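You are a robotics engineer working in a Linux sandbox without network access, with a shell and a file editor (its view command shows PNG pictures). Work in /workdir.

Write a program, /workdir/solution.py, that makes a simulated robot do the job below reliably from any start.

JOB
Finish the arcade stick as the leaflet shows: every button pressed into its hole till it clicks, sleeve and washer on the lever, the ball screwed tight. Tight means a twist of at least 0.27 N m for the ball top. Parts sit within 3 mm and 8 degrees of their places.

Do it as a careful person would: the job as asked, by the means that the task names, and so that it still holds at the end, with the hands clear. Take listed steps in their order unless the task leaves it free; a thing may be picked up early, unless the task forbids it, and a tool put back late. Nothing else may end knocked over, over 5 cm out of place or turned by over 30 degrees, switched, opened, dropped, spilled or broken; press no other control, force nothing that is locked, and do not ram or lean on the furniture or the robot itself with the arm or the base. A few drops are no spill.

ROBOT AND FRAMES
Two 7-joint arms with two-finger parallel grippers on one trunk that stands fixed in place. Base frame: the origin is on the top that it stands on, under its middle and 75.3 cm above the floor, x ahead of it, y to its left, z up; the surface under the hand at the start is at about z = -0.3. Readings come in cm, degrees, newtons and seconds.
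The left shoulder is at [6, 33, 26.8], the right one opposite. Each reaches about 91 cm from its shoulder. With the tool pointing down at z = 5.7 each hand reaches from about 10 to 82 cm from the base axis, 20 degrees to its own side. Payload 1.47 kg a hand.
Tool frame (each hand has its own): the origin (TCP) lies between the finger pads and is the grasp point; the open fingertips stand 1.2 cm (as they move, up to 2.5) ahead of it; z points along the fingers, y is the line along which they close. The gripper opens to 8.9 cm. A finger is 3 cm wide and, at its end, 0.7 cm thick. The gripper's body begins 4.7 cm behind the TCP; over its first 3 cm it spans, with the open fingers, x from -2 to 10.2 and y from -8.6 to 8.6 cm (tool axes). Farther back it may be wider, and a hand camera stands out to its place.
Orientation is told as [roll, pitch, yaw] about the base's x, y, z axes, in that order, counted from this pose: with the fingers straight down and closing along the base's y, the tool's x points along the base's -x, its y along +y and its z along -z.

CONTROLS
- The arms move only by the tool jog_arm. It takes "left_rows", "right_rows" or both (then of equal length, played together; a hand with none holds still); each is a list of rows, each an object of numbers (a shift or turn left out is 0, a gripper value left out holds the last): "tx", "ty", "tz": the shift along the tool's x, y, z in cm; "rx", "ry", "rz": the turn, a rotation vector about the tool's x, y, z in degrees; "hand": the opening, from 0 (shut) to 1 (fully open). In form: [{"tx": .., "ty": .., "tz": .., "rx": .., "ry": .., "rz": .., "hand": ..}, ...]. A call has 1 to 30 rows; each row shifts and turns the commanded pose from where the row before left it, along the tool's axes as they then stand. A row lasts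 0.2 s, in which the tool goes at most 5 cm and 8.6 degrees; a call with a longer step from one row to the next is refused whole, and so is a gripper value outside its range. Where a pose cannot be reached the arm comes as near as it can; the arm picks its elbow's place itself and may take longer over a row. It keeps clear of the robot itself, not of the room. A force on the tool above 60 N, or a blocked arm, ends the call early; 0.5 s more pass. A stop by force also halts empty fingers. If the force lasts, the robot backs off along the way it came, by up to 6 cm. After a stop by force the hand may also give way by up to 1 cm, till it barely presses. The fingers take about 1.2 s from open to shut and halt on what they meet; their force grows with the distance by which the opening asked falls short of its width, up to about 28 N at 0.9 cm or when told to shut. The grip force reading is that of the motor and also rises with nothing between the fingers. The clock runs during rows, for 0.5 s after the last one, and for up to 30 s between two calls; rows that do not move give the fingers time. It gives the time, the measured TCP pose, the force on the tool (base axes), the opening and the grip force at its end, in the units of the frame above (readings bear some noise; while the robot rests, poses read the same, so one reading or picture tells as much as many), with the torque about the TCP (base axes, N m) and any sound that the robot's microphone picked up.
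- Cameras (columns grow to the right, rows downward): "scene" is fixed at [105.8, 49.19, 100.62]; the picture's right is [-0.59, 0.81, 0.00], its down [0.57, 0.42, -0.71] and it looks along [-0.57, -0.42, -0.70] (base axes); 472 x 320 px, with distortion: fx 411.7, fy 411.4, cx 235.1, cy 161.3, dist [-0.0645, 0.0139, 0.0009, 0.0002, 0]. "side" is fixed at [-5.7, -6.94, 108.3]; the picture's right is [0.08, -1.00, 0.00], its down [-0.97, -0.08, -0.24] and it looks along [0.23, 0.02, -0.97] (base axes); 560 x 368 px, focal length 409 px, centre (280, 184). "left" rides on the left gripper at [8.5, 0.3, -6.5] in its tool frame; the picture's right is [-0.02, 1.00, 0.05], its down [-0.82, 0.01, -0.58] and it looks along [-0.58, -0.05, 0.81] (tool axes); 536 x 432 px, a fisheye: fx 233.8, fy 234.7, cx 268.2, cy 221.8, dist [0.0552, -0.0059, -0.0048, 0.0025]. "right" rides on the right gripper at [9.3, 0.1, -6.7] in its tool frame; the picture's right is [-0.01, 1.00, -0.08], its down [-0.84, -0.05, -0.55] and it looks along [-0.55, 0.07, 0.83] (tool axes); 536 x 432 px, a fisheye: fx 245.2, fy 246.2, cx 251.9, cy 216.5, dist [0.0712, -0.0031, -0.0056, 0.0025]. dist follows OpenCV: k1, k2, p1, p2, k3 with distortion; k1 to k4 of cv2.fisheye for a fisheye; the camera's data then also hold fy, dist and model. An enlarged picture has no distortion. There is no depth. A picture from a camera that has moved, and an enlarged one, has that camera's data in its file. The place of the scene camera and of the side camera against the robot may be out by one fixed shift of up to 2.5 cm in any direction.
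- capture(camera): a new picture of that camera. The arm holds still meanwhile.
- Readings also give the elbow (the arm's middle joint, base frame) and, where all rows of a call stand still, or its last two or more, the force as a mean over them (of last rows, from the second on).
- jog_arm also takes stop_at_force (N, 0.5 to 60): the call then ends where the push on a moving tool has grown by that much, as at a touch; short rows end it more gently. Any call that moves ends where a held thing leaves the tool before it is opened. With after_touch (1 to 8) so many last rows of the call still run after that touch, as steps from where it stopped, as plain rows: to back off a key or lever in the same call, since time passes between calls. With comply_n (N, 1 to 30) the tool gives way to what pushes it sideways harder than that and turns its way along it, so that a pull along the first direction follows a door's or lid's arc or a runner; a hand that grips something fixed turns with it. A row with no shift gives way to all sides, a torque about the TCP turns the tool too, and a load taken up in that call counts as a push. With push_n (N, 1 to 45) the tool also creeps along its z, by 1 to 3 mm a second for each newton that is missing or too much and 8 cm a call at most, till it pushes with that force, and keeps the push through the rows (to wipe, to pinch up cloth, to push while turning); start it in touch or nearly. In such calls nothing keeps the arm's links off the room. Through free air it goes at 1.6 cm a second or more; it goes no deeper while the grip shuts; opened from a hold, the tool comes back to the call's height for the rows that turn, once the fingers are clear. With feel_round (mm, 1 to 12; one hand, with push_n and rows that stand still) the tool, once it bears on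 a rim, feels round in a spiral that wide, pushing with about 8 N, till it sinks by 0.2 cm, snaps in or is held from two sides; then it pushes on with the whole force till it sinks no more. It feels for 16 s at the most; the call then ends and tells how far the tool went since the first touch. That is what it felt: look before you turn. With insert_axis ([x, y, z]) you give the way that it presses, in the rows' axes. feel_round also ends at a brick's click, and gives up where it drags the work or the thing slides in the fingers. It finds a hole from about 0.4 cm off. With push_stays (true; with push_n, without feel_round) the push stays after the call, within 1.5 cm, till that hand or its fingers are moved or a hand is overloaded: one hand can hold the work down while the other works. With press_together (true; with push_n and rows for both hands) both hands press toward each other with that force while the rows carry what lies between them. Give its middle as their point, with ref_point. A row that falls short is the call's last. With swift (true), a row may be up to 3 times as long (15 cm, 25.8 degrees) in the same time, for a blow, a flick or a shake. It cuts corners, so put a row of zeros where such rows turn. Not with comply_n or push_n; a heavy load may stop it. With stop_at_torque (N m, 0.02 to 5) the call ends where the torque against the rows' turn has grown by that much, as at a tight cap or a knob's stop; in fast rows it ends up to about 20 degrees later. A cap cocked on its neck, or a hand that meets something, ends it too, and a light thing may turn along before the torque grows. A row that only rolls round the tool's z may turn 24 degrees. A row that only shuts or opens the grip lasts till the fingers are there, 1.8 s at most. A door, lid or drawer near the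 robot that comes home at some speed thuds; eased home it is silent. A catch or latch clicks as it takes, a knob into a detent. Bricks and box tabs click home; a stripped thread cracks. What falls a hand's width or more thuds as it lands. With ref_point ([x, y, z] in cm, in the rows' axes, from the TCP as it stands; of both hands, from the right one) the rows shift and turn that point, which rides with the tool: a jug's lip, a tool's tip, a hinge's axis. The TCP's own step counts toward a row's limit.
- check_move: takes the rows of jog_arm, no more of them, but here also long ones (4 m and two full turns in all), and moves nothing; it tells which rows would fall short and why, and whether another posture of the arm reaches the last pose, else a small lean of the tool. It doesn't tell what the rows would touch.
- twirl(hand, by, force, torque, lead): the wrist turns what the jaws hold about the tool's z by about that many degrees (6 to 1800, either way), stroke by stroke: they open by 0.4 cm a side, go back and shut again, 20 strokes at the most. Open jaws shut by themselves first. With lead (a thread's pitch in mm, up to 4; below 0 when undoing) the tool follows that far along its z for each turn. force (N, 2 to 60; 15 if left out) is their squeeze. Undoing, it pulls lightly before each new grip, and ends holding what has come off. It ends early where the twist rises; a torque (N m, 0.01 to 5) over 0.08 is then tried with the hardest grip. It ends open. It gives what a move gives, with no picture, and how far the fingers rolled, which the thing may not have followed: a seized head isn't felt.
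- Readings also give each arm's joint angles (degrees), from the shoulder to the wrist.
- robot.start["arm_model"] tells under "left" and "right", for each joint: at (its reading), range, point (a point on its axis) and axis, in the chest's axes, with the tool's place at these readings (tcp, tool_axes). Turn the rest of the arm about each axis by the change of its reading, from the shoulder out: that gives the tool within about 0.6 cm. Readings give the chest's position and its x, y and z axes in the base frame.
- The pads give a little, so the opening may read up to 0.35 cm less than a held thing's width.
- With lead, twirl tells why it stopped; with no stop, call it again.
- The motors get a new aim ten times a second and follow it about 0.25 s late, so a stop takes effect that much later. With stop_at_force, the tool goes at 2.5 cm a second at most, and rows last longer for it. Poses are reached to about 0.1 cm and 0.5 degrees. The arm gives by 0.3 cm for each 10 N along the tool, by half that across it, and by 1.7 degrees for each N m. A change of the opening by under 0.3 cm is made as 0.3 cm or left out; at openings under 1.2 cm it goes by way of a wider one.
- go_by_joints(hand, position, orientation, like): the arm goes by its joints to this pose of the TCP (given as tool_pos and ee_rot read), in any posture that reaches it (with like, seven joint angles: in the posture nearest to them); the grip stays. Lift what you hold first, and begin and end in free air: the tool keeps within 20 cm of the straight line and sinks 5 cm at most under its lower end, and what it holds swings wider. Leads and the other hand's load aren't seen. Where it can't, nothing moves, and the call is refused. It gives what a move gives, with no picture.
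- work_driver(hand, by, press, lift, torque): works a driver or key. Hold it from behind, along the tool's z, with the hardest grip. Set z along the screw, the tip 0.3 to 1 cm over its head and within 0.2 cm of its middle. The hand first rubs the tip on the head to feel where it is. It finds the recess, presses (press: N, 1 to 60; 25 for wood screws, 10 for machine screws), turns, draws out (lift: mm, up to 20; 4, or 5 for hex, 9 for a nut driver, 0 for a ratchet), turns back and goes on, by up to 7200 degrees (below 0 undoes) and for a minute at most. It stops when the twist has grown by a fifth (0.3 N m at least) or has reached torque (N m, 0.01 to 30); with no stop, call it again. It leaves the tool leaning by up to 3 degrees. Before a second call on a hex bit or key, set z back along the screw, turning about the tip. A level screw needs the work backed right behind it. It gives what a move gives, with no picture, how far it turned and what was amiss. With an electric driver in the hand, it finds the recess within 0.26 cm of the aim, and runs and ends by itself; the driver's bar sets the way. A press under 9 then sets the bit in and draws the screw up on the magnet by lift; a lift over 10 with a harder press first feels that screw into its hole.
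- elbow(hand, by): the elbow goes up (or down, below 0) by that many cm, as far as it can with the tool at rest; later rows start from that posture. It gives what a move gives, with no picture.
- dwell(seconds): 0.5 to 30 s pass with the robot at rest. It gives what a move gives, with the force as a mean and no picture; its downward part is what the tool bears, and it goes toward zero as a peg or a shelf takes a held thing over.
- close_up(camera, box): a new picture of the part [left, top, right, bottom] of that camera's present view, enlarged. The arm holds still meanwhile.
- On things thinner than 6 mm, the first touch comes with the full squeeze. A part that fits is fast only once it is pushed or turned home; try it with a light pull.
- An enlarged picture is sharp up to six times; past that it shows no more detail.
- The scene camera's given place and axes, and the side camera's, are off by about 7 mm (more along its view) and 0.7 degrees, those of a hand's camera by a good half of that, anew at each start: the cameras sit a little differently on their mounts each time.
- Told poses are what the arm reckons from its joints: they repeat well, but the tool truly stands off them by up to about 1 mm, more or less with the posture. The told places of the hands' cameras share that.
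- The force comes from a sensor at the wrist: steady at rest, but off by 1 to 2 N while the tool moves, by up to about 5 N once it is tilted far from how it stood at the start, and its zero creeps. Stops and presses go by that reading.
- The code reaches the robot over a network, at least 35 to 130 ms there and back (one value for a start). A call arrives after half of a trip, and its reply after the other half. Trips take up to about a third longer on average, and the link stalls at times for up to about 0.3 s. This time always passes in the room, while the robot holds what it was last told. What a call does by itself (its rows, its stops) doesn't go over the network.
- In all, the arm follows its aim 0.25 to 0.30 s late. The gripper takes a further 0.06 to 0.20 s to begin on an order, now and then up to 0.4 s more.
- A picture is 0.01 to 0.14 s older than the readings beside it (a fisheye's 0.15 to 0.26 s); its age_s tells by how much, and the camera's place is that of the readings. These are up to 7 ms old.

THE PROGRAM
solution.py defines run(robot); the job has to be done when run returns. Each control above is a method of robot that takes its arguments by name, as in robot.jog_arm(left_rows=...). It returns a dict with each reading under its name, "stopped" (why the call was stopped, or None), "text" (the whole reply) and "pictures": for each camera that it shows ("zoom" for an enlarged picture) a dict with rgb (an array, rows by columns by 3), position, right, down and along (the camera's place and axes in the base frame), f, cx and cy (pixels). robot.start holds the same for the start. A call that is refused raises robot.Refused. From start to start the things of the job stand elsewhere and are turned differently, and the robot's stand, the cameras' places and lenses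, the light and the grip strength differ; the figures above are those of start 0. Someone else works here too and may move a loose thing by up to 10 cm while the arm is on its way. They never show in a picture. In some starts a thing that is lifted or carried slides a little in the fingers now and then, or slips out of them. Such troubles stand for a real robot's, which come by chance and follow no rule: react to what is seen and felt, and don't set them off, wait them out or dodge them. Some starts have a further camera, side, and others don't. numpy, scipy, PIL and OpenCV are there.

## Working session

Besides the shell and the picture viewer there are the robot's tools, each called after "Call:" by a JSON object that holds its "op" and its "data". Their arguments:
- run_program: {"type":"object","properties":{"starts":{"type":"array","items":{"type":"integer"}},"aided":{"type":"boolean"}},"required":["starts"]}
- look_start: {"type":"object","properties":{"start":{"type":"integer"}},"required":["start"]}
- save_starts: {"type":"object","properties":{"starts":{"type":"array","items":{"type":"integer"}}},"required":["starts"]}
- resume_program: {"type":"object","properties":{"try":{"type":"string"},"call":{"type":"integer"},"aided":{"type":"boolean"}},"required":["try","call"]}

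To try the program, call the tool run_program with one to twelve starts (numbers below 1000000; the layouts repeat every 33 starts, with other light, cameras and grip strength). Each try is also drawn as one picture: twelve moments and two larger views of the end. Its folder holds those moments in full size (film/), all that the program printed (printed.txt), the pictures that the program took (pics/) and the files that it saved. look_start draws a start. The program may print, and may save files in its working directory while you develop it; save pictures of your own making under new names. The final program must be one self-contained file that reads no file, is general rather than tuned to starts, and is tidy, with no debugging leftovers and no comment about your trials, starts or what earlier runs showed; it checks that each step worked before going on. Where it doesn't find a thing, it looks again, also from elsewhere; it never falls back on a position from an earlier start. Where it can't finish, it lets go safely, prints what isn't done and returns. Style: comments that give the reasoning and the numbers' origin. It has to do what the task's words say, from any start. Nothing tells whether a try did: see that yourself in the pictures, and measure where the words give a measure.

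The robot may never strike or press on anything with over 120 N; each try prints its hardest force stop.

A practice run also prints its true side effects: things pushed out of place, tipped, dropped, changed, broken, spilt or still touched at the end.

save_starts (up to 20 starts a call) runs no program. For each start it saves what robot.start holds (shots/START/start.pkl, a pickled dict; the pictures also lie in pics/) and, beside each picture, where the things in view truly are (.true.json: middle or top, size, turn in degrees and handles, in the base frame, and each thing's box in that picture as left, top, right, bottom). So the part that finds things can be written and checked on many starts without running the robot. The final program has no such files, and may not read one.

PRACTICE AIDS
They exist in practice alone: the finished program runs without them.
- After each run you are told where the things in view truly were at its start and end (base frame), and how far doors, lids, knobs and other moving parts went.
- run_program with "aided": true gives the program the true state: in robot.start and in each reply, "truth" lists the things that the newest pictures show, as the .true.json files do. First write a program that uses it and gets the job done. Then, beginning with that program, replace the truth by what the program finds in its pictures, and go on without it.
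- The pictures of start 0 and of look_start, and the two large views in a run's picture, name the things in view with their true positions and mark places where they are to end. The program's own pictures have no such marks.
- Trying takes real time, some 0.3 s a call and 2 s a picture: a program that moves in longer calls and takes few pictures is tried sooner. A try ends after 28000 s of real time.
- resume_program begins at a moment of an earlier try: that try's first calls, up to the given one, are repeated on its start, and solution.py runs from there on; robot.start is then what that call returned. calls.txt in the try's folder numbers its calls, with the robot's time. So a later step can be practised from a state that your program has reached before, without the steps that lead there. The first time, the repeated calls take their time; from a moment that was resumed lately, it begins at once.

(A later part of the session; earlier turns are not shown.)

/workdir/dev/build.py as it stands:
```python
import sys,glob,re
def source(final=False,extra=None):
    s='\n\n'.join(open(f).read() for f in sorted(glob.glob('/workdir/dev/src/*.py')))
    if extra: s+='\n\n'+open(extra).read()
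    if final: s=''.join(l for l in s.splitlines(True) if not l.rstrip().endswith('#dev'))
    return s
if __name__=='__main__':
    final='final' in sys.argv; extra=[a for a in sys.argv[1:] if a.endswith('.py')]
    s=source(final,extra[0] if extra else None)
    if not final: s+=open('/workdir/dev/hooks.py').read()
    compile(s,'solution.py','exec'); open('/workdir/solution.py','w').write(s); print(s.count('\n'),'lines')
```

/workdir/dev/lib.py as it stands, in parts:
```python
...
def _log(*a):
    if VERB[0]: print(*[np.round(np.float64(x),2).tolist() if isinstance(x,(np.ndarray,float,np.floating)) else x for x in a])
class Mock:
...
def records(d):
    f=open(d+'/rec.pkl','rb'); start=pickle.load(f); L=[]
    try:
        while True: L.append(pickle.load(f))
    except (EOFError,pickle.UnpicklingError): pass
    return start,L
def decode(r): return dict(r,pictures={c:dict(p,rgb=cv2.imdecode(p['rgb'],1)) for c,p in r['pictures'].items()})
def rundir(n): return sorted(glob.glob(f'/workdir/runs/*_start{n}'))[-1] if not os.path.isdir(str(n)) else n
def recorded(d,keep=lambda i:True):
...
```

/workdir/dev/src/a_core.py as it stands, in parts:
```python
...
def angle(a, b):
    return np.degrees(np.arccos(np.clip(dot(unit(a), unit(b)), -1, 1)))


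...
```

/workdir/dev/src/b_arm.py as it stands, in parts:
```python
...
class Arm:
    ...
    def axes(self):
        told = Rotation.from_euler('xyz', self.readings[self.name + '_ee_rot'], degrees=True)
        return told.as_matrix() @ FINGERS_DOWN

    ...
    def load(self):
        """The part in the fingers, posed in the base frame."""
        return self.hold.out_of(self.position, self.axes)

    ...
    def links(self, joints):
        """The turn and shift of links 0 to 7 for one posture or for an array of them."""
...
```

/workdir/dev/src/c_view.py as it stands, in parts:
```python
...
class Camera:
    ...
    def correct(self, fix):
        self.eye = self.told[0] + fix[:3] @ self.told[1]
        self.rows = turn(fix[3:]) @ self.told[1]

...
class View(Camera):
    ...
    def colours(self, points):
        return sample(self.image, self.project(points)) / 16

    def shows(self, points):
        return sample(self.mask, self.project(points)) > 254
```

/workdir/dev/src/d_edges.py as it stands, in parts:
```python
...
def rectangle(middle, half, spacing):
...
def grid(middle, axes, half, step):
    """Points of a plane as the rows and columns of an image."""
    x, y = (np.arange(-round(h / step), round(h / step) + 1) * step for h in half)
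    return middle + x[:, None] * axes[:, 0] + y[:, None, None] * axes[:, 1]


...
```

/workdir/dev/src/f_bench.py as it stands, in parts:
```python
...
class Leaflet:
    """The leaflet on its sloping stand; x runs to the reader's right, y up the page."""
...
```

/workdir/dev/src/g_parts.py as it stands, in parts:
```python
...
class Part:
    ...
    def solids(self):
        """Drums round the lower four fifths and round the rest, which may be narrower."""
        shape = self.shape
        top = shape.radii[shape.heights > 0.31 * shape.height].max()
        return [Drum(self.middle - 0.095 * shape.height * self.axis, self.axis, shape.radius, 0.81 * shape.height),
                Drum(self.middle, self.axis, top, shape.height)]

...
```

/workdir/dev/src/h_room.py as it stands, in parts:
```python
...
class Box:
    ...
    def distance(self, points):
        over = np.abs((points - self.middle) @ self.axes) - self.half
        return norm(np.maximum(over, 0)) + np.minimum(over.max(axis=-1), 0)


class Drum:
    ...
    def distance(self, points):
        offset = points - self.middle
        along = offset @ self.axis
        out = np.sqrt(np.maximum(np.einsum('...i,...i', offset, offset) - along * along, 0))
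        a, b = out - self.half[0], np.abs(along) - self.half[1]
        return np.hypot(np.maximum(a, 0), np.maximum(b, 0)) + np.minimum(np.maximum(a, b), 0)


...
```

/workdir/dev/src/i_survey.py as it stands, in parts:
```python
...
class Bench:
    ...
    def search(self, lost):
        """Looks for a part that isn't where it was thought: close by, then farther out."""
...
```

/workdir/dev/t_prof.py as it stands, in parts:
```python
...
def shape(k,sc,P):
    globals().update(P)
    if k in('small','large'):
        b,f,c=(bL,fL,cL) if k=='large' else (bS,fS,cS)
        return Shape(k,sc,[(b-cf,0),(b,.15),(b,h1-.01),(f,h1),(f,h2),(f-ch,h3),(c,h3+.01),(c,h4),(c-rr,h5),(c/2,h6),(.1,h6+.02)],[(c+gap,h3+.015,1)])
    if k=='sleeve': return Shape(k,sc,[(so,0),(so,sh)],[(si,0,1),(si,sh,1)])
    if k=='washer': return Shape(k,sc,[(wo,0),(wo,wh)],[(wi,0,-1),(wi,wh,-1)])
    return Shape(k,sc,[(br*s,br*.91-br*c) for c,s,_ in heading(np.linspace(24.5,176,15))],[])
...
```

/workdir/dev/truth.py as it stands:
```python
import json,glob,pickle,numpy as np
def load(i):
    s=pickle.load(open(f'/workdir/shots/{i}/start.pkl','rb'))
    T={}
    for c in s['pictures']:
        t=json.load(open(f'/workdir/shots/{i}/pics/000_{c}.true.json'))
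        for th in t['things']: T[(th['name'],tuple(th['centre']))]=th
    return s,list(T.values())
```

```bash
cd /workdir/dev; cat > t_lean.py <<'E'
from lib import *
import re
for n in sys.argv[1:]:
    d=rundir(n); start,L=records(d); print('==',n)
    os.system(f'grep sweep {d}/log.txt')
    S=pickle.load(open(sorted(glob.glob(d+'/state*.pkl'))[0],'rb')); print({k:v for k,v in S['leaf'].items() if np.size(v)<10})
    print([ (t['name'],t['centre']) for t in start.get('truth',[]) if 'button' not in t['name']])
    for i,(name,k,r,dt,where) in enumerate(L):
        if isinstance(r,str): continue
        m=re.search(r'the (\w+) (.*) leant on.*',r['text'])
        if m: a=m[1]; print(i+1,name,where[-5:-1],np.array(r[a+'_joint angles']),r[a+'_elbow'],r[a+'_tool_pos'],m[0][-8:])
E
python3 t_lean.py 110 58 90
```

```text
[13] sweep left 85.5 [14.0, 120.0] -5.96 -48.0
[13] sweep right 29.1 [-28.0, 120.0] -0.96 -56.0
[149] sweep left 15.9 [-12.0, 120.0] -2.8 -48.0
[149] sweep right 30.5 [-120.0, 120.0] 6.83 -34.0
[13] sweep left 74.2 [4.0, 120.0] -4.87 -46.0
[13] sweep right 21.4 [-32.0, 120.0] -1.21 -62.0
[144] sweep left 4.0 [-16.0, 120.0] -1.87 -48.0
[144] sweep right 34.2 [-120.0, 120.0] 6.93 -38.0
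[13] sweep left 38.5 [-120.0, 120.0] 5.59 -22.0
[13] sweep right 25.7 [-120.0, 120.0] 6.97 -38.0
[146] sweep left -61.3 [-120.0, -78.0] -2.03 -44.0
[146] sweep right 40.0 [-120.0, 120.0] 5.3 -42.0
== 110
{'axes': array([[-0.09, -0.5 ,  0.86],
       [ 1.  , -0.05,  0.08],
       [-0.  ,  0.87,  0.5 ]]), 'middle': array([24.03,  5.64, 12.61]), 'half': array([21.59, 15.39])}
[('arcade stick case', [51.7, 5.0, 3.9]), ('shaft sleeve', [56.4, 27.2, 1.3]), ('dust washer', [45.1, 25.6, 1.4]), ('ball top', [75.3, 21.7, 0.8])]
572 go_by_joints ['pick_up', 'hover', 'travel', 'swing'] [ 9.5 59.  -0.2 52.5  0.1 68.7 59.6] [33.4, 28.41, 37.38] [75.11, 21.54, 7.39]  to 25 N
573 jog_arm ['hover', 'travel', 'follow', 'jog'] [ 9.4 58.3 -0.1 53.9  0.1 67.7 58.9] [33.29, 28.5, 37.69] [75.02, 21.64, 7.31]  to 24 N
575 jog_arm ['reach_down', 'glide', 'follow', 'jog'] [10.1 60.1 -1.8 53.2  1.9 66.5 68.6] [33.59, 28.21, 36.91] [75.33, 21.61, 5.85]  to 33 N
576 jog_arm ['pick_up', 'reach_down', 'feel', 'jog'] [10.2 62.2 -1.8 55.1  2.  62.3 68.6] [33.91, 28.09, 35.81] [75.14, 21.58, 2.33]  to 48 N
577 jog_arm ['insert', 'pick_up', 'set_opening', 'jog'] [10.3 62.1 -1.8 55.4  2.  62.  68.6] [33.89, 28.11, 35.9] [75.17, 21.54, 2.31]  to 47 N
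578 jog_arm ['rise', 'glide', 'follow', 'jog'] [10.4 58.3 -2.  54.2  2.  67.1 68.6] [33.3, 28.21, 37.71] [75.11, 21.55, 7.2]  to 46 N
579 go_by_joints ['bring', 'hover', 'travel', 'swing'] [ 39.7  25.7  -2.2  95.9   0.6  58.  127.1] [19.49, 22.02, 50.9] [52.26, -2.73, 15.02]  to 20 N
== 58
{'axes': array([[-0.1 , -0.49,  0.87],
       [ 1.  , -0.05,  0.09],
       [ 0.  ,  0.87,  0.49]]), 'middle': array([24.73,  4.97, 12.89]), 'half': array([21.65, 15.09])}
[('arcade stick case', [50.8, 8.9, 4.5]), ('shaft sleeve', [59.1, 39.5, 1.8]), ('dust washer', [40.7, 31.8, 1.9]), ('ball top', [78.3, 28.5, 1.3])]
238 jog_arm ['reach_down', 'glide', 'follow', 'jog'] [  -2.5   55.3    1.8   63.9  -11.4   48.1 -145. ] [33.0, 34.01, 39.19] [79.64, 37.02, 7.04] p to 7 N
239 jog_arm ['pick_up', 'reach_down', 'feel', 'jog'] [  -2.6   58.3    1.7   63.9  -11.9   45.  -144.4] [33.69, 34.11, 37.69] [79.75, 37.07, 3.85]  to 25 N
240 jog_arm ['insert', 'pick_up', 'set_opening', 'jog'] [  -2.6   58.2    1.7   64.2  -11.9   44.6 -144.3] [33.7, 34.09, 37.79] [79.72, 37.04, 3.8]  to 25 N
241 jog_arm ['rise', 'glide', 'follow', 'jog'] [  -2.9   54.     2.5   63.6  -11.8   49.6 -145.1] [32.8, 34.1, 39.81] [79.67, 37.11, 8.65]  to 25 N
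544 go_by_joints ['pick_up', 'hover', 'travel', 'swing'] [ 3.6 55.8 -0.7 59.5  1.8 57.1 -7.9] [33.12, 31.4, 39.01] [78.13, 28.7, 7.91]  to 22 N
545 jog_arm ['hover', 'travel', 'follow', 'jog'] [ 3.8 56.1 -0.9 59.   1.7 57.6 -7.4] [33.2, 31.3, 38.8] [78.06, 28.67, 7.76]  to 23 N
547 jog_arm ['reach_down', 'glide', 'follow', 'jog'] [ 3.5 57.1 -0.6 59.5  2.  56.1 -7.7] [33.4, 31.41, 38.3] [78.13, 28.66, 6.41]  to 31 N
548 jog_arm ['pick_up', 'reach_down', 'feel', 'jog'] [ 3.4 60.2 -0.5 59.9  2.  52.4 -7.8] [34.01, 31.39, 36.8] [78.17, 28.71, 2.89]  to 52 N
549 jog_arm ['insert', 'pick_up', 'set_opening', 'jog'] [ 3.6 60.2 -0.7 60.1  1.8 52.3 -7.6] [34.01, 31.31, 36.79] [78.15, 28.66, 2.84]  to 52 N
550 jog_arm ['rise', 'glide', 'follow', 'jog'] [ 3.6 56.2 -0.7 59.   1.7 57.4 -7.5] [33.21, 31.3, 38.71] [78.09, 28.63, 7.65]  to 51 N
551 jog_arm ['hover', 'travel', 'follow', 'jog'] [ 32.3  42.   20.8  84.5 -11.5  50.  -35.5] [24.7, 18.99, 45.29] [48.67, -16.72, 8.95]  to 23 N
== 90
{'axes': array([[-0.11, -0.5 ,  0.86],
       [ 0.99, -0.05,  0.09],
       [ 0.  ,  0.87,  0.5 ]]), 'middle': array([24.44,  3.96, 12.56]), 'half': array([22.48, 15.48])}
[('arcade stick case', [45.4, 9.6, 3.9]), ('shaft sleeve', [33.3, 0.6, -0.2]), ('dust washer', [34.7, 29.4, 1.4]), ('ball top', [21.0, 33.5, 0.8])]
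80 go_by_joints ['stand', 'make_way', 'travel', 'swing'] [-61.5 -20.3  -1.4  55.1  -1.2 130.    1.5] [3.41, 28.49, 56.08] [15.18, 52.73, 66.81] p to 6 N
```

View /workdir/runs/015_start110/film.png

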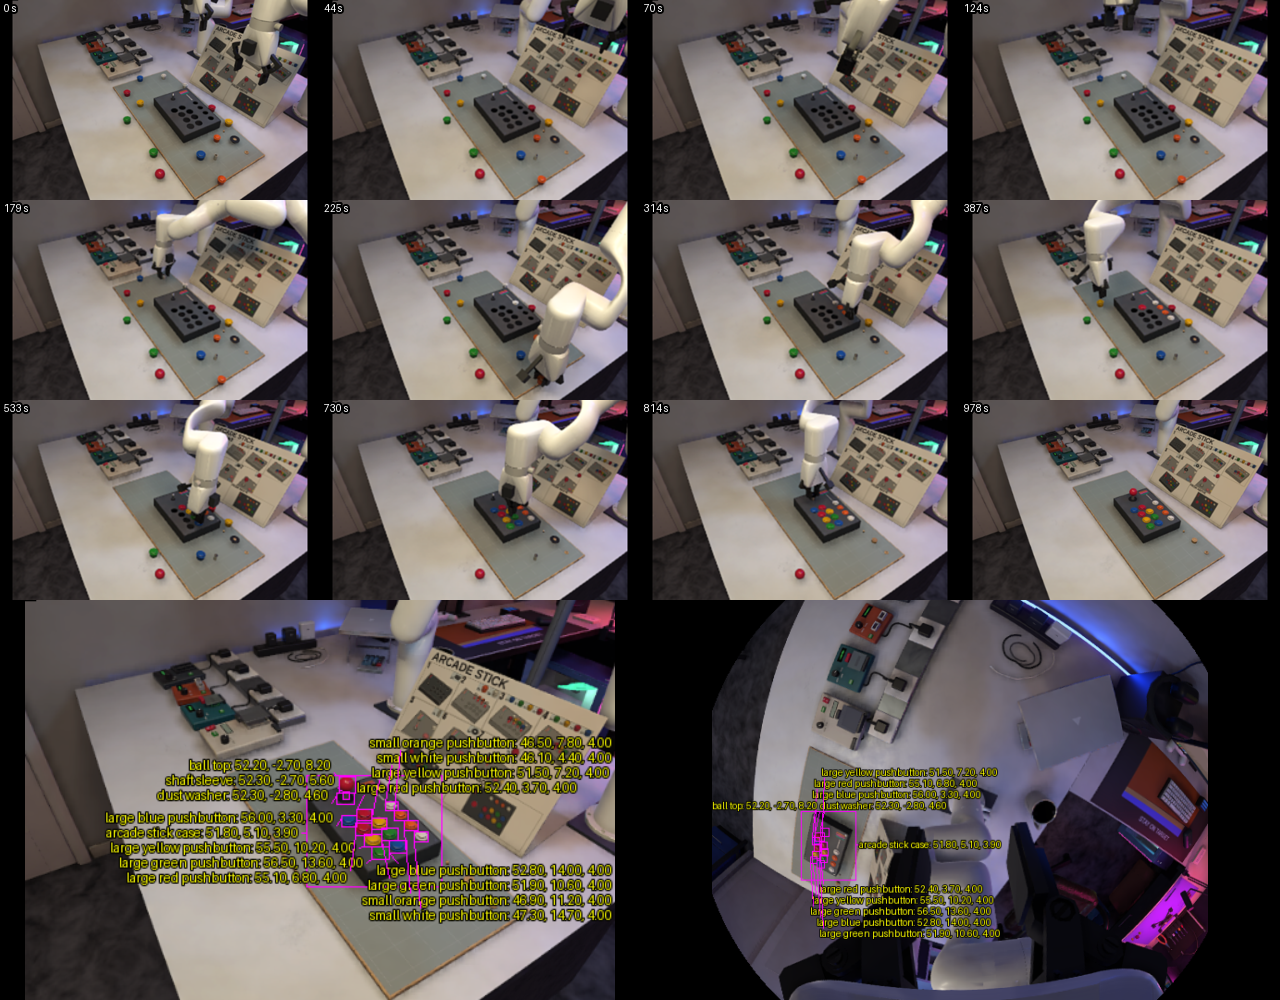

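```bash
cd /workdir/dev; cat src/f_bench.py; sed -n 1,60p src/e_case.py
```

```text
# ------------------------------------------------------------------------------------ the bench


def stereo(first, second):
    """Points in space from two views that differ by a shift.

    Both are redrawn so that each row is a plane through the two eyes and each column an angle
    within it.  A point then lies in the same row of both, the farther apart the nearer it is.
    """
    step, span = 1 / 220, 112  # about a fisheye's pixel, in radians; enough for things 16 cm away
    shift = second.eye - first.eye
    columns, rows = np.arange(-1.15 - span * step, 1.15, step), np.arange(-1.25, 1.25, step)
    within, about = np.meshgrid(columns, rows)
    rays = np.dstack([np.cos(within) * np.sin(about), np.cos(within) * np.cos(about), np.sin(within)])
    rays = rays @ axes_from(shift, -UP).T
    images = [view.colours(view.eye + rays) for view in (first, second)]
    matcher = cv2.StereoSGBM_create(0, span, 5, P1=200, P2=1200, disp12MaxDiff=1, uniquenessRatio=15,
                                    speckleWindowSize=30, speckleRange=2)
    apart = matcher.compute(*(image.astype(np.uint8) for image in images)) / 16 * step
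    slope = gradient(images[0])
    # Only an edge that crosses the rows tells its shift.
    good = (norm(slope.real) > np.maximum(1.3 * first.grain, 0.5 * norm(slope.imag))) & (apart > 10 * step)
    ranges = norm(shift) * np.cos(within - apart)[good] / np.sin(apart[good])
    points = first.eye + ranges[:, None] * rays[good]
    return points[first.shows(points) & second.shows(points)]


def standing_points(pairs, table):
    """Points on whatever stands on the bench, on which several pairs of views agree."""
    clouds = [stereo(*pair) for pair in pairs]
    clouds = [cloud[cloud[:, 2] > table + 2] for cloud in clouds]
    points = np.vstack([np.zeros((0, 3)), *clouds])
    votes = sum(cKDTree(cloud).query(points, distance_upper_bound=0.6)[0] < 1 for cloud in clouds)
    # Stray matches crowd just over the table, while few views reach up to the tall things.
    agreed = votes >= np.where(points[:, 2] > table + 8, 2, 3)
    return np.unique(np.round(points[agreed] * 2), axis=0) / 2


class Mat:
    """The mat under the case.  Its tan border is redder than its grey-green face."""

    def __init__(self, views, case):
        self.half = MAT_HALF * case.scale
        points, tangents = rectangle(0, self.half - 0.2, 0.3)
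        turns = turn(np.arange(0, 180, 0.5)[:, None] * UP)
        plane = grid(np.append(case.middle[:2], case.foot), np.eye(3), (48, 48), 0.3)
        score, best, self.middle = match(
            views, plane, [(points @ t.T, tangents @ t.T, np.ones(len(points))) for t in turns],
            lambda colours: 400 * np.log((colours[..., 0] + 20) / (colours[..., 1] + 20)))
        self.axes = turns[best]
        _log('mat', score, self.middle, best / 2)  #dev
        if score < 0.2:  # it scores about 0.6
            raise Trouble('the mat is not in sight')

    def solids(self):
        return [Box(self.middle - UP, self.axes, np.append(self.half, 1))]

    def inset(self, points):
        """How far the points lie inside the mat's edge."""
        return np.min(self.half - np.abs((points - self.middle) @ self.axes[:, :2]), axis=-1)


class Leaflet:
    """The leaflet on its sloping stand; x runs to the reader's right, y up the page."""
    WIDTH = 43  # an A3 page and its board

    def __init__(self, cloud, table, random):
        tall = cloud[cloud[:, 2] > table + 8]  # over the case and the other low things
        if len(tall) < 300:
            raise Trouble('the leaflet is not in sight')
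        a, b, c = tall[random.integers(len(tall), size=(3, 500))]
        normals = unit(np.cross(b - a, c - a))
        members = np.abs(tall @ normals.T - dot(a, normals)) < 0.5
        sloping = (np.abs(normals[:, 2]) > 0.2) & (np.abs(normals[:, 2]) < 0.9)
        page = tall[members[:, np.argmax(members.sum(axis=0) * sloping)]]
        for _ in range(3):
            middle = page.mean(axis=0)
            normal = np.linalg.svd(page - middle, full_matrices=False)[2][2]
            page = tall[np.abs((tall - middle) @ normal) < 0.7]
            page = page[cKDTree(page).query_ball_point(page, 5, return_length=True) > 60]
        self.axes = axes_from(normal * np.sign(normal[2]), UP)
        low, high = np.percentile((page - middle) @ self.axes[:, :2], [0.2, 99.8], axis=0)
        low[1] = (table - middle[2]) / self.axes[2, 1]
        # What is missing of its width, as a blank or hidden end, may be on either side.
        low[0], high[0] = min(low[0], high[0] - self.WIDTH), max(high[0], low[0] + self.WIDTH)
        self.middle, self.half = middle + self.axes[:, :2] @ (low + high) / 2, (high - low) / 2
        _log('leaflet', len(tall), len(page), self.middle, self.half, self.axes[:, 2])  #dev

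    def solids(self):
        """The board, and the narrower prop behind it."""
        return [Box(self.middle - depth * self.axes[:, 2], self.axes, np.append(self.half - less, depth))
                for less, depth in ((0, 0.7), (4, 7))]

    def read_colours(self, views):
        """Each hole's colour in the drawing "from above".

        The drawing shows the finished panel at about 0.4 of its size.
        """
        points, tangents, brighter = panel_outline([True] * len(HOLES))
        scales = np.arange(0.3, 0.5, 0.005)
        page = grid(self.middle, self.axes, self.half, 0.1)
        views = [view for view in views if angle(view.eye - self.middle, self.axes[:, 2]) < 60]
        for view in sorted(views, key=lambda view: -view.shows(page[:100:8, ::8]).sum())[:12]:
            score, best, middle = match([view], page, [(scale * points, tangents, brighter) for scale in scales])
            _log('plan', score, scales[best], (middle - self.middle) @ self.axes)  #dev
            dots = np.array([middle + scales[best] * circle(hole, 0.45, 8)[0] @ self.axes.T for hole in HOLES])
            if score > 0.55 and view.shows(dots).all():  # it scores 0.8, the other drawings under 0.3
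                return np.array([median_colour([view], [points]) for points in dots])
        raise Trouble('the leaflet could not be read')
# ------------------------------------------------------------------------------------ the case
# Sizes of the case and the parts were measured in enlarged pictures.  A kit may be some percent
# larger or smaller as a whole; that scale is taken from the case.  The case's frame lies in the
# middle of its panel, with x away from the lever and y towards the row of small holes.

CASE_HALF, CASE_HEIGHT = np.array([12.215, 8.39]), 4.37
MAT_HALF, MAT_THICKNESS = np.array([33.2, 15.55]), 0.95
# The holes in the order of the leaflet's steps: small ones, upper row, lower row.
HOLES = np.array([(x, y, 0) for ys in ((5.73,) * 4, (-0.753, 0.582, 0.582, 0.015),
                                       (-4.47, -3.134, -3.134, -3.709))
                  for x, y in zip((-1.34, 2.10, 5.635, 9.163), ys)])
HOLE_RADII = np.repeat([1.108, 1.402], [4, 8])
LEVER, LEVER_HEIGHT = np.array([-7.837, -1.327, 0]), 3.3
STRIPES, STRIPE_HALF = np.array([(x, 5.36, 0) for x in (-10.44, -9.57, -8.72)]), (0.31, 1.92)


def panel_outline(covered):
    """The panel's points, tangents and brighter side: holes, the logo's stripes, then the rim."""
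    pieces = [(circle(hole, radius, 20), -1 if has_button else 1)
              for hole, radius, has_button in zip(HOLES, HOLE_RADII, covered)]
    pieces += [(rectangle(stripe, STRIPE_HALF, 0.7), -1) for stripe in STRIPES]
    pieces += [(rectangle(0, CASE_HALF, 1.0), 1)]
    return join((*piece, np.full(len(piece[0]), brighter)) for piece, brighter in pieces)


class Case:
    def __init__(self):
        # The robot stands on the same table, so this height is right to a cm or so.
        self.middle = (MAT_THICKNESS + CASE_HEIGHT - 0.5) * UP
        self.axes, self.scale = np.eye(3), 1.0
        self.filled = []  # the seats that have their parts

    def at(self, points):
        return self.middle + self.scale * points @ self.axes.T

    @property
    def foot(self):
        return self.middle[2] - CASE_HEIGHT * self.scale

    @property
    def fitted(self):
        return [seat.pose(seat.home) for seat in self.filled]

    @property
    def covered(self):
        """For each hole, whether it has its button."""
        return [any(np.all(seat.place == hole) for seat in self.filled) for hole in HOLES]

    def inset(self, points):
        """How far the points lie inside the panel's edge."""
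        return np.min(CASE_HALF * self.scale - np.abs((points - self.middle) @ self.axes[:, :2]), axis=-1)

    def solids(self):
        half = np.append(CASE_HALF, CASE_HEIGHT / 2) * self.scale
        return [Box(self.middle - half[2] * UP, self.axes, half),
                Drum(self.at(LEVER + LEVER_HEIGHT / 2 * UP), UP, 0.3, LEVER_HEIGHT * self.scale),
                *(solid for part in self.fitted for solid in part.solids())]

    def search(self, views, near, half):
        """Looks for the panel, turned any way, round a place; True if it was found."""
```

```bash
cd /workdir/dev; export OMP_NUM_THREADS=1; cat > t_lean2.py <<'E'
from lib import *
import re
B=np.array([(0,8,0),(0,7.5,3),(0,7,6),(0,5.5,9),(0,4,12),(0,2,15),(0,0,18)])
for d in sorted(glob.glob('/workdir/runs/01[2-5]_*')):
    fs=sorted(glob.glob(d+'/state*.pkl'))
    if not fs: continue
    start,arms,_=recorded(d,lambda i:False); _,L=records(d)
    S=pickle.load(open(fs[0],'rb')); lf=Leaflet.__new__(Leaflet); lf.__dict__.update(S['leaf']); box=lf.solids()[0]
    print('==',d[-14:],'half',lf.half,'top',(lf.middle+lf.half[1]*lf.axes[:,1])[2]-S['table'],'scale',round(S['case'][2],3))
    for a in arms:
        rows=[]
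        for i,(name,k,r,dt,where) in enumerate(L):
            if isinstance(r,str) or name in('capture','close_up'): continue
            if not (k.get('hand')==a.name or a.name+'_rows' in k): continue
            q=np.array(r[a.name+'_joint angles']); t,s=a.links(q); P=(a.shoulder+B*(1,-a.side,1))@t[2].T+s[2]; g=box.distance(P)-5
            m=re.search(a.name+r' .* leant on something, up to (\d+)',r['text'])
            rows.append((round(g.min(),2),int(g.argmin()),i+1,int(m[1]) if m else 0,round(q[0]),round(q[1])))
        rows.sort(); print('  ',a.name,[r for r in rows if r[3]][:9]); print('      free',[r for r in rows if not r[3]][:4])
E
python3 t_lean2.py | sed 's/np.float64//g'
```

```text
== ns/014_start71 half [21.71 14.37] top 24.8912243631834 scale 0.969
   left []
      free [((1.08), 0, 333, 0, -63, -20), ((1.1), 0, 334, 0, -62, -20), ((1.12), 0, 211, 0, -62, -20), ((1.13), 0, 212, 0, -62, -20)]
   right []
      free [((14.95), 6, 854, 0, 28, 62), ((14.97), 6, 855, 0, 28, 62), ((15.52), 5, 222, 0, 17, 67), ((15.52), 5, 223, 0, 17, 67)]
== ns/014_start77 half [21.5  15.53] top 26.83175507380898 scale 0.982
   left []
      free [((-0.49), 0, 84, 0, -62, -20), ((-0.49), 0, 85, 0, -62, -20), ((-0.48), 0, 14, 0, -62, -20), ((-0.48), 0, 15, 0, -62, -20)]
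   right []
      free [((8.12), 3, 362, 0, 22, 59), ((8.12), 3, 363, 0, 22, 59), ((8.46), 3, 361, 0, 22, 56), ((8.57), 3, 358, 0, 21, 55)]
== ns/014_start90 half [22.48 15.48] top 26.804534023373428 scale 0.984
   left [((-1.03), 0, 80, 6, -62, -20)]
      free [((-1.04), 0, 81, 0, -61, -20), ((-0.96), 0, 1002, 0, -62, -46), ((-0.93), 0, 554, 0, -62, -46), ((-0.76), 1, 568, 0, -72, -56)]
   right []
      free [((3.23), 6, 390, 0, 41, 68), ((3.23), 6, 391, 0, 41, 68), ((3.57), 6, 463, 0, 51, 66), ((3.57), 6, 464, 0, 51, 66)]
== s/015_start104 half [21.53 15.34] top 26.504797112170003 scale 0.969
   left []
      free [((0.56), 0, 162, 0, -53, -20), ((0.57), 0, 163, 0, -53, -20), ((0.57), 0, 175, 0, -53, -20), ((0.76), 0, 667, 0, -51, -20)]
   right []
      free [((13.39), 6, 527, 0, 42, 59), ((13.39), 6, 528, 0, 42, 59), ((13.55), 6, 499, 0, 41, 59), ((13.55), 6, 500, 0, 41, 59)]
== s/015_start110 half [21.59 15.39] top 26.69705529251108 scale 0.978
   left [((0.27), 3, 576, 48, 10, 62), ((0.29), 3, 577, 47, 10, 62), ((0.59), 3, 575, 33, 10, 60), ((0.73), 2, 572, 25, 10, 59), ((0.79), 2, 573, 24, 9, 58), ((0.88), 3, 578, 46, 10, 58), ((6.8), 1, 579, 20, 40, 26)]
      free [((-2.04), 0, 604, 0, -36, -12), ((-2.03), 0, 605, 0, -36, -12), ((0.63), 0, 281, 0, -14, -19), ((0.65), 0, 282, 0, -14, -19)]
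   right []
      free [((4.63), 6, 552, 0, 55, 64), ((4.63), 6, 553, 0, 55, 64), ((5.7), 6, 551, 0, 55, 61), ((5.73), 6, 554, 0, 55, 61)]
== ns/015_start34 half [23.24 14.96] top 25.84954714319691 scale 1.041
   left []
      free [((0.63), 0, 631, 0, 16, 60), ((0.63), 0, 632, 0, 16, 63), ((0.63), 0, 633, 0, 16, 63), ((0.63), 0, 634, 0, 16, 59)]
   right []
      free [((15.26), 6, 310, 0, 52, 52), ((16.06), 0, 22, 0, -62, -20), ((16.06), 0, 155, 0, -62, -20), ((16.06), 0, 156, 0, -62, -20)]
== ns/015_start58 half [21.65 15.09] top 26.296954160658586 scale 1.011
   left [((0.29), 2, 239, 25, -3, 58), ((0.3), 2, 240, 25, -3, 58), ((0.46), 2, 548, 52, 3, 60), ((0.47), 2, 549, 52, 4, 60), ((0.61), 2, 238, 7, -2, 55), ((0.72), 2, 241, 25, -3, 54), ((0.79), 2, 547, 31, 4, 57), ((0.89), 2, 550, 51, 4, 56), ((0.92), 2, 545, 23, 4, 56)]
      free [((0.77), 2, 235, 0, -2, 54), ((0.77), 2, 236, 0, -2, 54), ((0.81), 0, 229, 0, -17, 13), ((0.83), 0, 230, 0, -17, 13)]
   right []
      free [((5.91), 4, 377, 0, 24, 64), ((5.91), 4, 378, 0, 24, 64), ((6.36), 3, 814, 0, 11, 66), ((6.36), 3, 815, 0, 11, 66)]
== ns/015_start74 half [21.86 15.39] top 26.90154301293184 scale 1.02
   left []
      free [((12.09), 6, 176, 0, 45, 56), ((12.09), 6, 177, 0, 45, 56), ((12.94), 6, 175, 0, 45, 53), ((13.22), 6, 178, 0, 45, 52)]
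   right []
      free [((0.94), 2, 89, 0, -21, -77), ((0.98), 2, 90, 0, -21, -77), ((1.39), 0, 155, 0, 12, -21), ((1.39), 0, 156, 0, 12, -21)]
== ns/015_start88 half [21.74 15.31] top 26.36998168313524 scale 1.034
   left []
      free [((2.97), 0, 480, 0, -60, -20), ((2.97), 0, 481, 0, -60, -20), ((2.97), 0, 514, 0, -60, -20), ((3.05), 0, 232, 0, -62, -20)]
   right []
      free [((11.53), 6, 397, 0, 22, 56), ((11.53), 6, 398, 0, 22, 56), ((11.6), 6, 408, 0, 47, 58), ((11.64), 6, 584, 0, 59, 64)]
```

```bash
cd /workdir/dev; export OMP_NUM_THREADS=1; cat > t_leaf.py <<'E'
from lib import *
ims=[]
for n in (110,58,34):
    d=rundir(n); start,arms,V=recorded(d,lambda i:15<i<150)
    S=pickle.load(open(sorted(glob.glob(d+'/state*.pkl'))[0],'rb')); lf=Leaflet.__new__(Leaflet); lf.__dict__.update(S['leaf'])
    for a,f in zip(arms,S['fix']): a.lens_fix=f
    for v in V: v.correct(v.arm.lens_fix)
    g=grid(lf.middle,lf.axes,lf.half+4,0.1)
    V=[v for v in V if angle(v.eye-lf.middle,lf.axes[:,2])<50]
    V.sort(key=lambda v:-v.shows(g[::10,::10]).sum())
    for v in V[:2]:
        im=np.clip(v.colours(g)[...,::-1]*1.3,0,255).astype('u1').copy(); h,w=im.shape[:2]
        cv2.rectangle(im,(40,40),(w-41,h-41),(0,255,0),1); ims.append(cv2.resize(im[::-1],(520,390)))
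cv2.imwrite('m.png',np.hstack([np.vstack(ims[i:i+2]) for i in (0,2,4)]))
start,L=records(rundir(110))
for i in range(600,len(L)):
    name,k,r,dt,w=L[i]; print(i+1,name,np.array(k.get('like',[])),len(k.get('left_rows',[])),r if isinstance(r,str) else r.get('left_joint angles'))
E
python3 t_leaf.py
```

```text
601 jog_arm [] 6 [19.4, 27.4, 22.4, 96.0, -12.9, 58.6, -85.6]
602 close_up [] 0 None
603 go_by_joints [-12. -20. -53.  55.   0. 130.   0.] 0 it found no way there; nothing moved
604 jog_arm [] 30 [-36.0, -11.9, -46.8, 54.7, 11.3, 130.9, -10.5]
605 jog_arm [] 1 [-35.9, -11.8, -46.8, 54.7, 11.2, 130.9, -10.6]
```

View /workdir/dev/m.png

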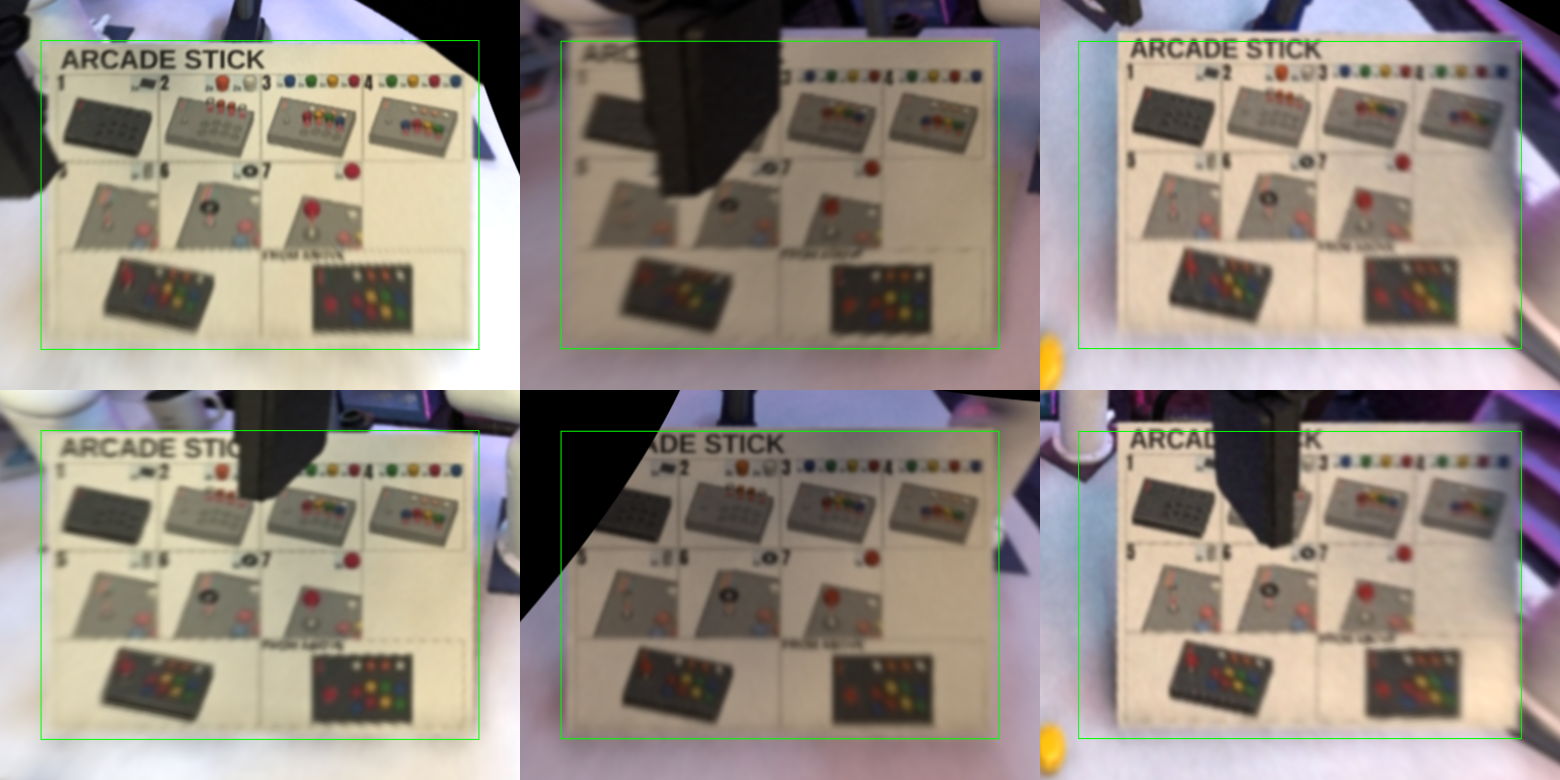

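```bash
cd /workdir/dev; cat ed.py; cat t_plan.py; grep -c REFUSED ../runs/015*/log.txt; grep -h REFUSED ../runs/01[45]*/log.txt | cut -d' ' -f2- | sort | uniq -c; awk -F'[][]' '$2>=620 && $2<=664' ../runs/015_start74/log.txt | cut -c1-200; ls ../runs/015_start74
```

```text
def sub(f,a,b,n=1):
    f='/workdir/dev/src/'+[x for x in __import__('os').listdir('/workdir/dev/src') if x.startswith(f+'_')][0] if len(f)==1 else f
    s=open(f).read(); assert s.count(a)>=1,(f,a); assert n==0 or s.count(a)==1,('many',f,a); open(f,'w').write(s.replace(a,b))
def cut(f,a,b,new):
    """replace from a up to (not including) b; b=None: to the end"""
    f='/workdir/dev/src/'+[x for x in __import__('os').listdir('/workdir/dev/src') if x.startswith(f+'_')][0] if len(f)==1 else f
    s=open(f).read(); assert s.count(a)==1,(s.count(a),f,a); i=s.index(a); j=len(s) if b is None else s.index(b,i+1); open(f,'w').write(s[:i]+new+s[j:])
from t_parts import *
import lib
def cached(n):
    f=f'/tmp/bench{n}.pkl'
    if not os.path.exists(f):
        VERB[0]=False; s,b,F,Z=bench(n); VERB[0]=True
        pickle.dump(dict(case=(b.case.middle,b.case.axes,b.case.scale),mat=b.mat.__dict__,leaf=b.leaflet.__dict__,col=b.colours,table=b.room.table,cl=b.room.clutter.data,parts=[(p.shape.name,p.middle,p.axis,p.colour) for p in b.parts]),open(f,'wb'))
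    d=pickle.load(open(f,'rb')); m=Mock(int(n)%33); b=Bench(m); b.case.middle,b.case.axes,b.case.scale=d['case']; b.mat=Mat.__new__(Mat); b.mat.__dict__=d['mat']; b.leaflet=Leaflet.__new__(Leaflet); b.leaflet.__dict__=d['leaf']
    b.colours=d['col']; b.room.table=d['table']; b.room.clutter=cKDTree(d['cl']); b.shapes=kit_shapes(b.case.scale); b.room.things=[b.mat,b.case,b.leaflet]
    for nm,mi,ax,c in d['parts']:
        p=Part(b.shapes[nm],mi,ax if angle(ax,UP)>7 else UP); p.colour=c; b.room.things.append(p)
    b.room.free_shoulders(b.leaflet,0)
    return b
if __name__=='__main__':
  for n in sys.argv[1:]:
    b=cached(n); P=Planner(b); print('start',n)
    seats=[Seat(str(i),b.case,b.shapes['small button' if i<4 else 'large button'],HOLES[i],b.colours[i]) for i in range(12)]+[Seat(k,b.case,b.shapes[k],LEVER) for k in('sleeve','washer','ball')]
    for s in seats:
        c=[p for p in b.parts if p.shape is s.shape]; p=max(c,key=lambda p:0 if s.colour is None else p.colour@s.colour); t=time.time(); r=P.plan(p,s,p)
        if r is None: print('  ',s.name,'NONE',p.middle,round(p.tilt),'%.1fs'%(time.time()-t))
        else:
            a,g=r; e=nearest(P.places(a.arm,a.hold,g,p))
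            if g is not s or a.cost+e.cost>5 or time.time()-t>3 or a.hold.tilt<179: print('  ',s.name,p.middle.round(),round(p.tilt),a.arm.name,'lam',round(180-a.hold.tilt),(a.hold.middle+p.shape.waist*a.hold.axis),'cost %.1f %.1f'%(a.cost,e.cost),'lean',round(angle(a.axes[:,2],-UP)),'->','seat' if g is s else (g.middle.round(),round(g.tilt)),'%.1fs'%(time.time()-t))
        b.room.things.remove(p); b.case.filled.append(s)
../runs/015_start104/log.txt:0
../runs/015_start110/log.txt:1
../runs/015_start34/log.txt:0
../runs/015_start58/log.txt:1
../runs/015_start74/log.txt:0
../runs/015_start88/log.txt:0
      2 REFUSED go_by_joints it found no way there; nothing moved
[622] hover 0.81 [0.02, -0.06, -0.0] hue 4 ERR [-0.0, -0.0, 0.1] tilt 4/0
[625] gripped -0.17 [0.3, 0.2, -0.2]
[629] hold 0.83 [0.08, -0.01, 0.01] slid 0.83 [-0.02, -0.0, 0.02] 0.76 ERR [0.12, 0.0, -0.1] tilt 0/0
[630] case 0.9 [0.0, -0.0, -0.05]
[633] lowered 0 2.35 [0.09, -0.04, 1.34] [0.3, 0.5, -0.6]
[635] lowered 0.2 2.35 [0.01, 0.01, 0.93] [0.3, 0.2, 0.4]
[637] lowered 0.35 2.35 [-0.04, 0.01, 0.79] [0.1, 0.5, 0.6]
[639] lowered 0.2 2.35 [-0.0, -0.01, 0.78] [0.0, 0.3, 0.6]
[641] hold 0.29 [-0.55, -0.02, -0.0] slid 0.47 [1.75, 0.01, -0.14] 47.55 ERR [-0.5, -0.0, 0.11] tilt 0/35
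[641] SLID ERR [1.25, 0.01, -0.04] tilt 48/35
[642] case 0.89 [0.01, -0.01, -0.03]
[646] hold 0.33 [-0.4, 0.01, -0.0] slid 0.43 [0.41, -0.02, -1.15] 7.86 ERR [0.79, -0.01, -0.06] tilt 0/21
[646] SLID ERR [1.2, -0.04, -1.21] tilt 8/21
[647] case 0.53 [-0.22, 0.34, 0.09]
[650] lowered 0 1.63 [0.01, -0.02, 0.85] [-0.6, 1.0, -1.1]
[652]   < jog_arm 942.3 stopped in row 4 (right hand): the held thing left the tool; the commanded pose is now the measured one []
[652] lowered 0.2 1.63 [0.05, -0.04, 0.21] [-0.4, 0.8, -1.3]
[652] TROUBLE washer it is not in the fingers
[654] seated 0.74 [0.02, 0.01, 0.68] 5.82 ERR [1.86, -0.63, 0.05] tilt 0/180
[663] found 0 washer [37.1, -31.06, 4.95] 0.0 0.66 0.66 [87.0, 77.0, 72.0]
[663] NO PLAN washer [37.1, -31.06, 4.95] 0.0
calls.txt
film
film.png
log.txt
pics
printed.txt
rec.pkl
solution.py
state1082.pkl
state1223.pkl
state1364.pkl
state170.pkl
state332.pkl
state652.pkl
state663.pkl
state802.pkl
state941.pkl
```

```bash
cd /workdir/runs; for d in 01[2-5]_*; do echo $d $(awk '/DONE sleeve/{f=1} /DONE washer/{f=0} f&&/lowered/{print $3,$5,$6,$7";"}' $d/log.txt); done
```

```text
012_start33
012_start38
012_start41
012_start55
012_start57
012_start61
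013_start36
013_start39
013_start44
014_start71
014_start77 0 [0.1, -0.08, 1.26]; 0.15 [-0.0, -0.05, 1.26]; 0.3 [0.07, -0.01, 0.93]; 0 [0.08, -0.09, 1.26]; 0.15 [0.03, -0.05, 1.08]; 0.3 [-0.04, -0.02, -0.02];
014_start90
015_start104 0 [-0.03, -0.03, 0.01];
015_start110 0 [0.06, 0.04, 1.34]; 0.2 [0.11, 0.07, 1.31]; 0.35 [0.04, 0.14, 0.05];
015_start34 0 [0.04, -0.04, 0.0];
015_start58 0 [-0.01, -0.04, -0.02];
015_start74 0 [0.09, -0.04, 1.34]; 0.2 [0.01, 0.01, 0.93]; 0.35 [-0.04, 0.01, 0.79]; 0.2 [-0.0, -0.01, 0.78]; 0 [0.01, -0.02, 0.85]; 0.2 [0.05, -0.04, 0.21];
015_start88 0 [-0.06, 0.02, -0.04];
```

```bash
cd /workdir/dev; export OMP_NUM_THREADS=1; cat > pics.py <<'E'
from lib import *
d=rundir(sys.argv[1]); K=[int(a) for a in sys.argv[2:]]
start,L=records(d); ims=[]
for i,(name,k,r,dt,w) in enumerate(L):
    if (i+1 in K or not K) and name in('capture','close_up') and i>1:
        im=list(decode(r)['pictures'].values())[0]['rgb'][...,::-1]; s=int(os.environ.get('S',380)); f=s/max(im.shape[:2]); im=cv2.resize(im,None,fx=f,fy=f,interpolation=cv2.INTER_AREA)
        im=(255*(im/255.)**0.7).astype('u1'); c=np.zeros((s,s,3),'u1'); c[:im.shape[0],:im.shape[1]]=im; cv2.putText(c,str(i+1),(4,16),0,.5,(0,255,0)); ims.append(c)
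C=int(os.environ.get('C',4)); ims+=[ims[0]*0]*(-len(ims)%C)
cv2.imwrite('m.png',np.vstack([np.hstack(ims[i:i+C]) for i in range(0,len(ims),C)]))
E
python3 pics.py 74 622 629 641 654
```

```text
(no output)
```

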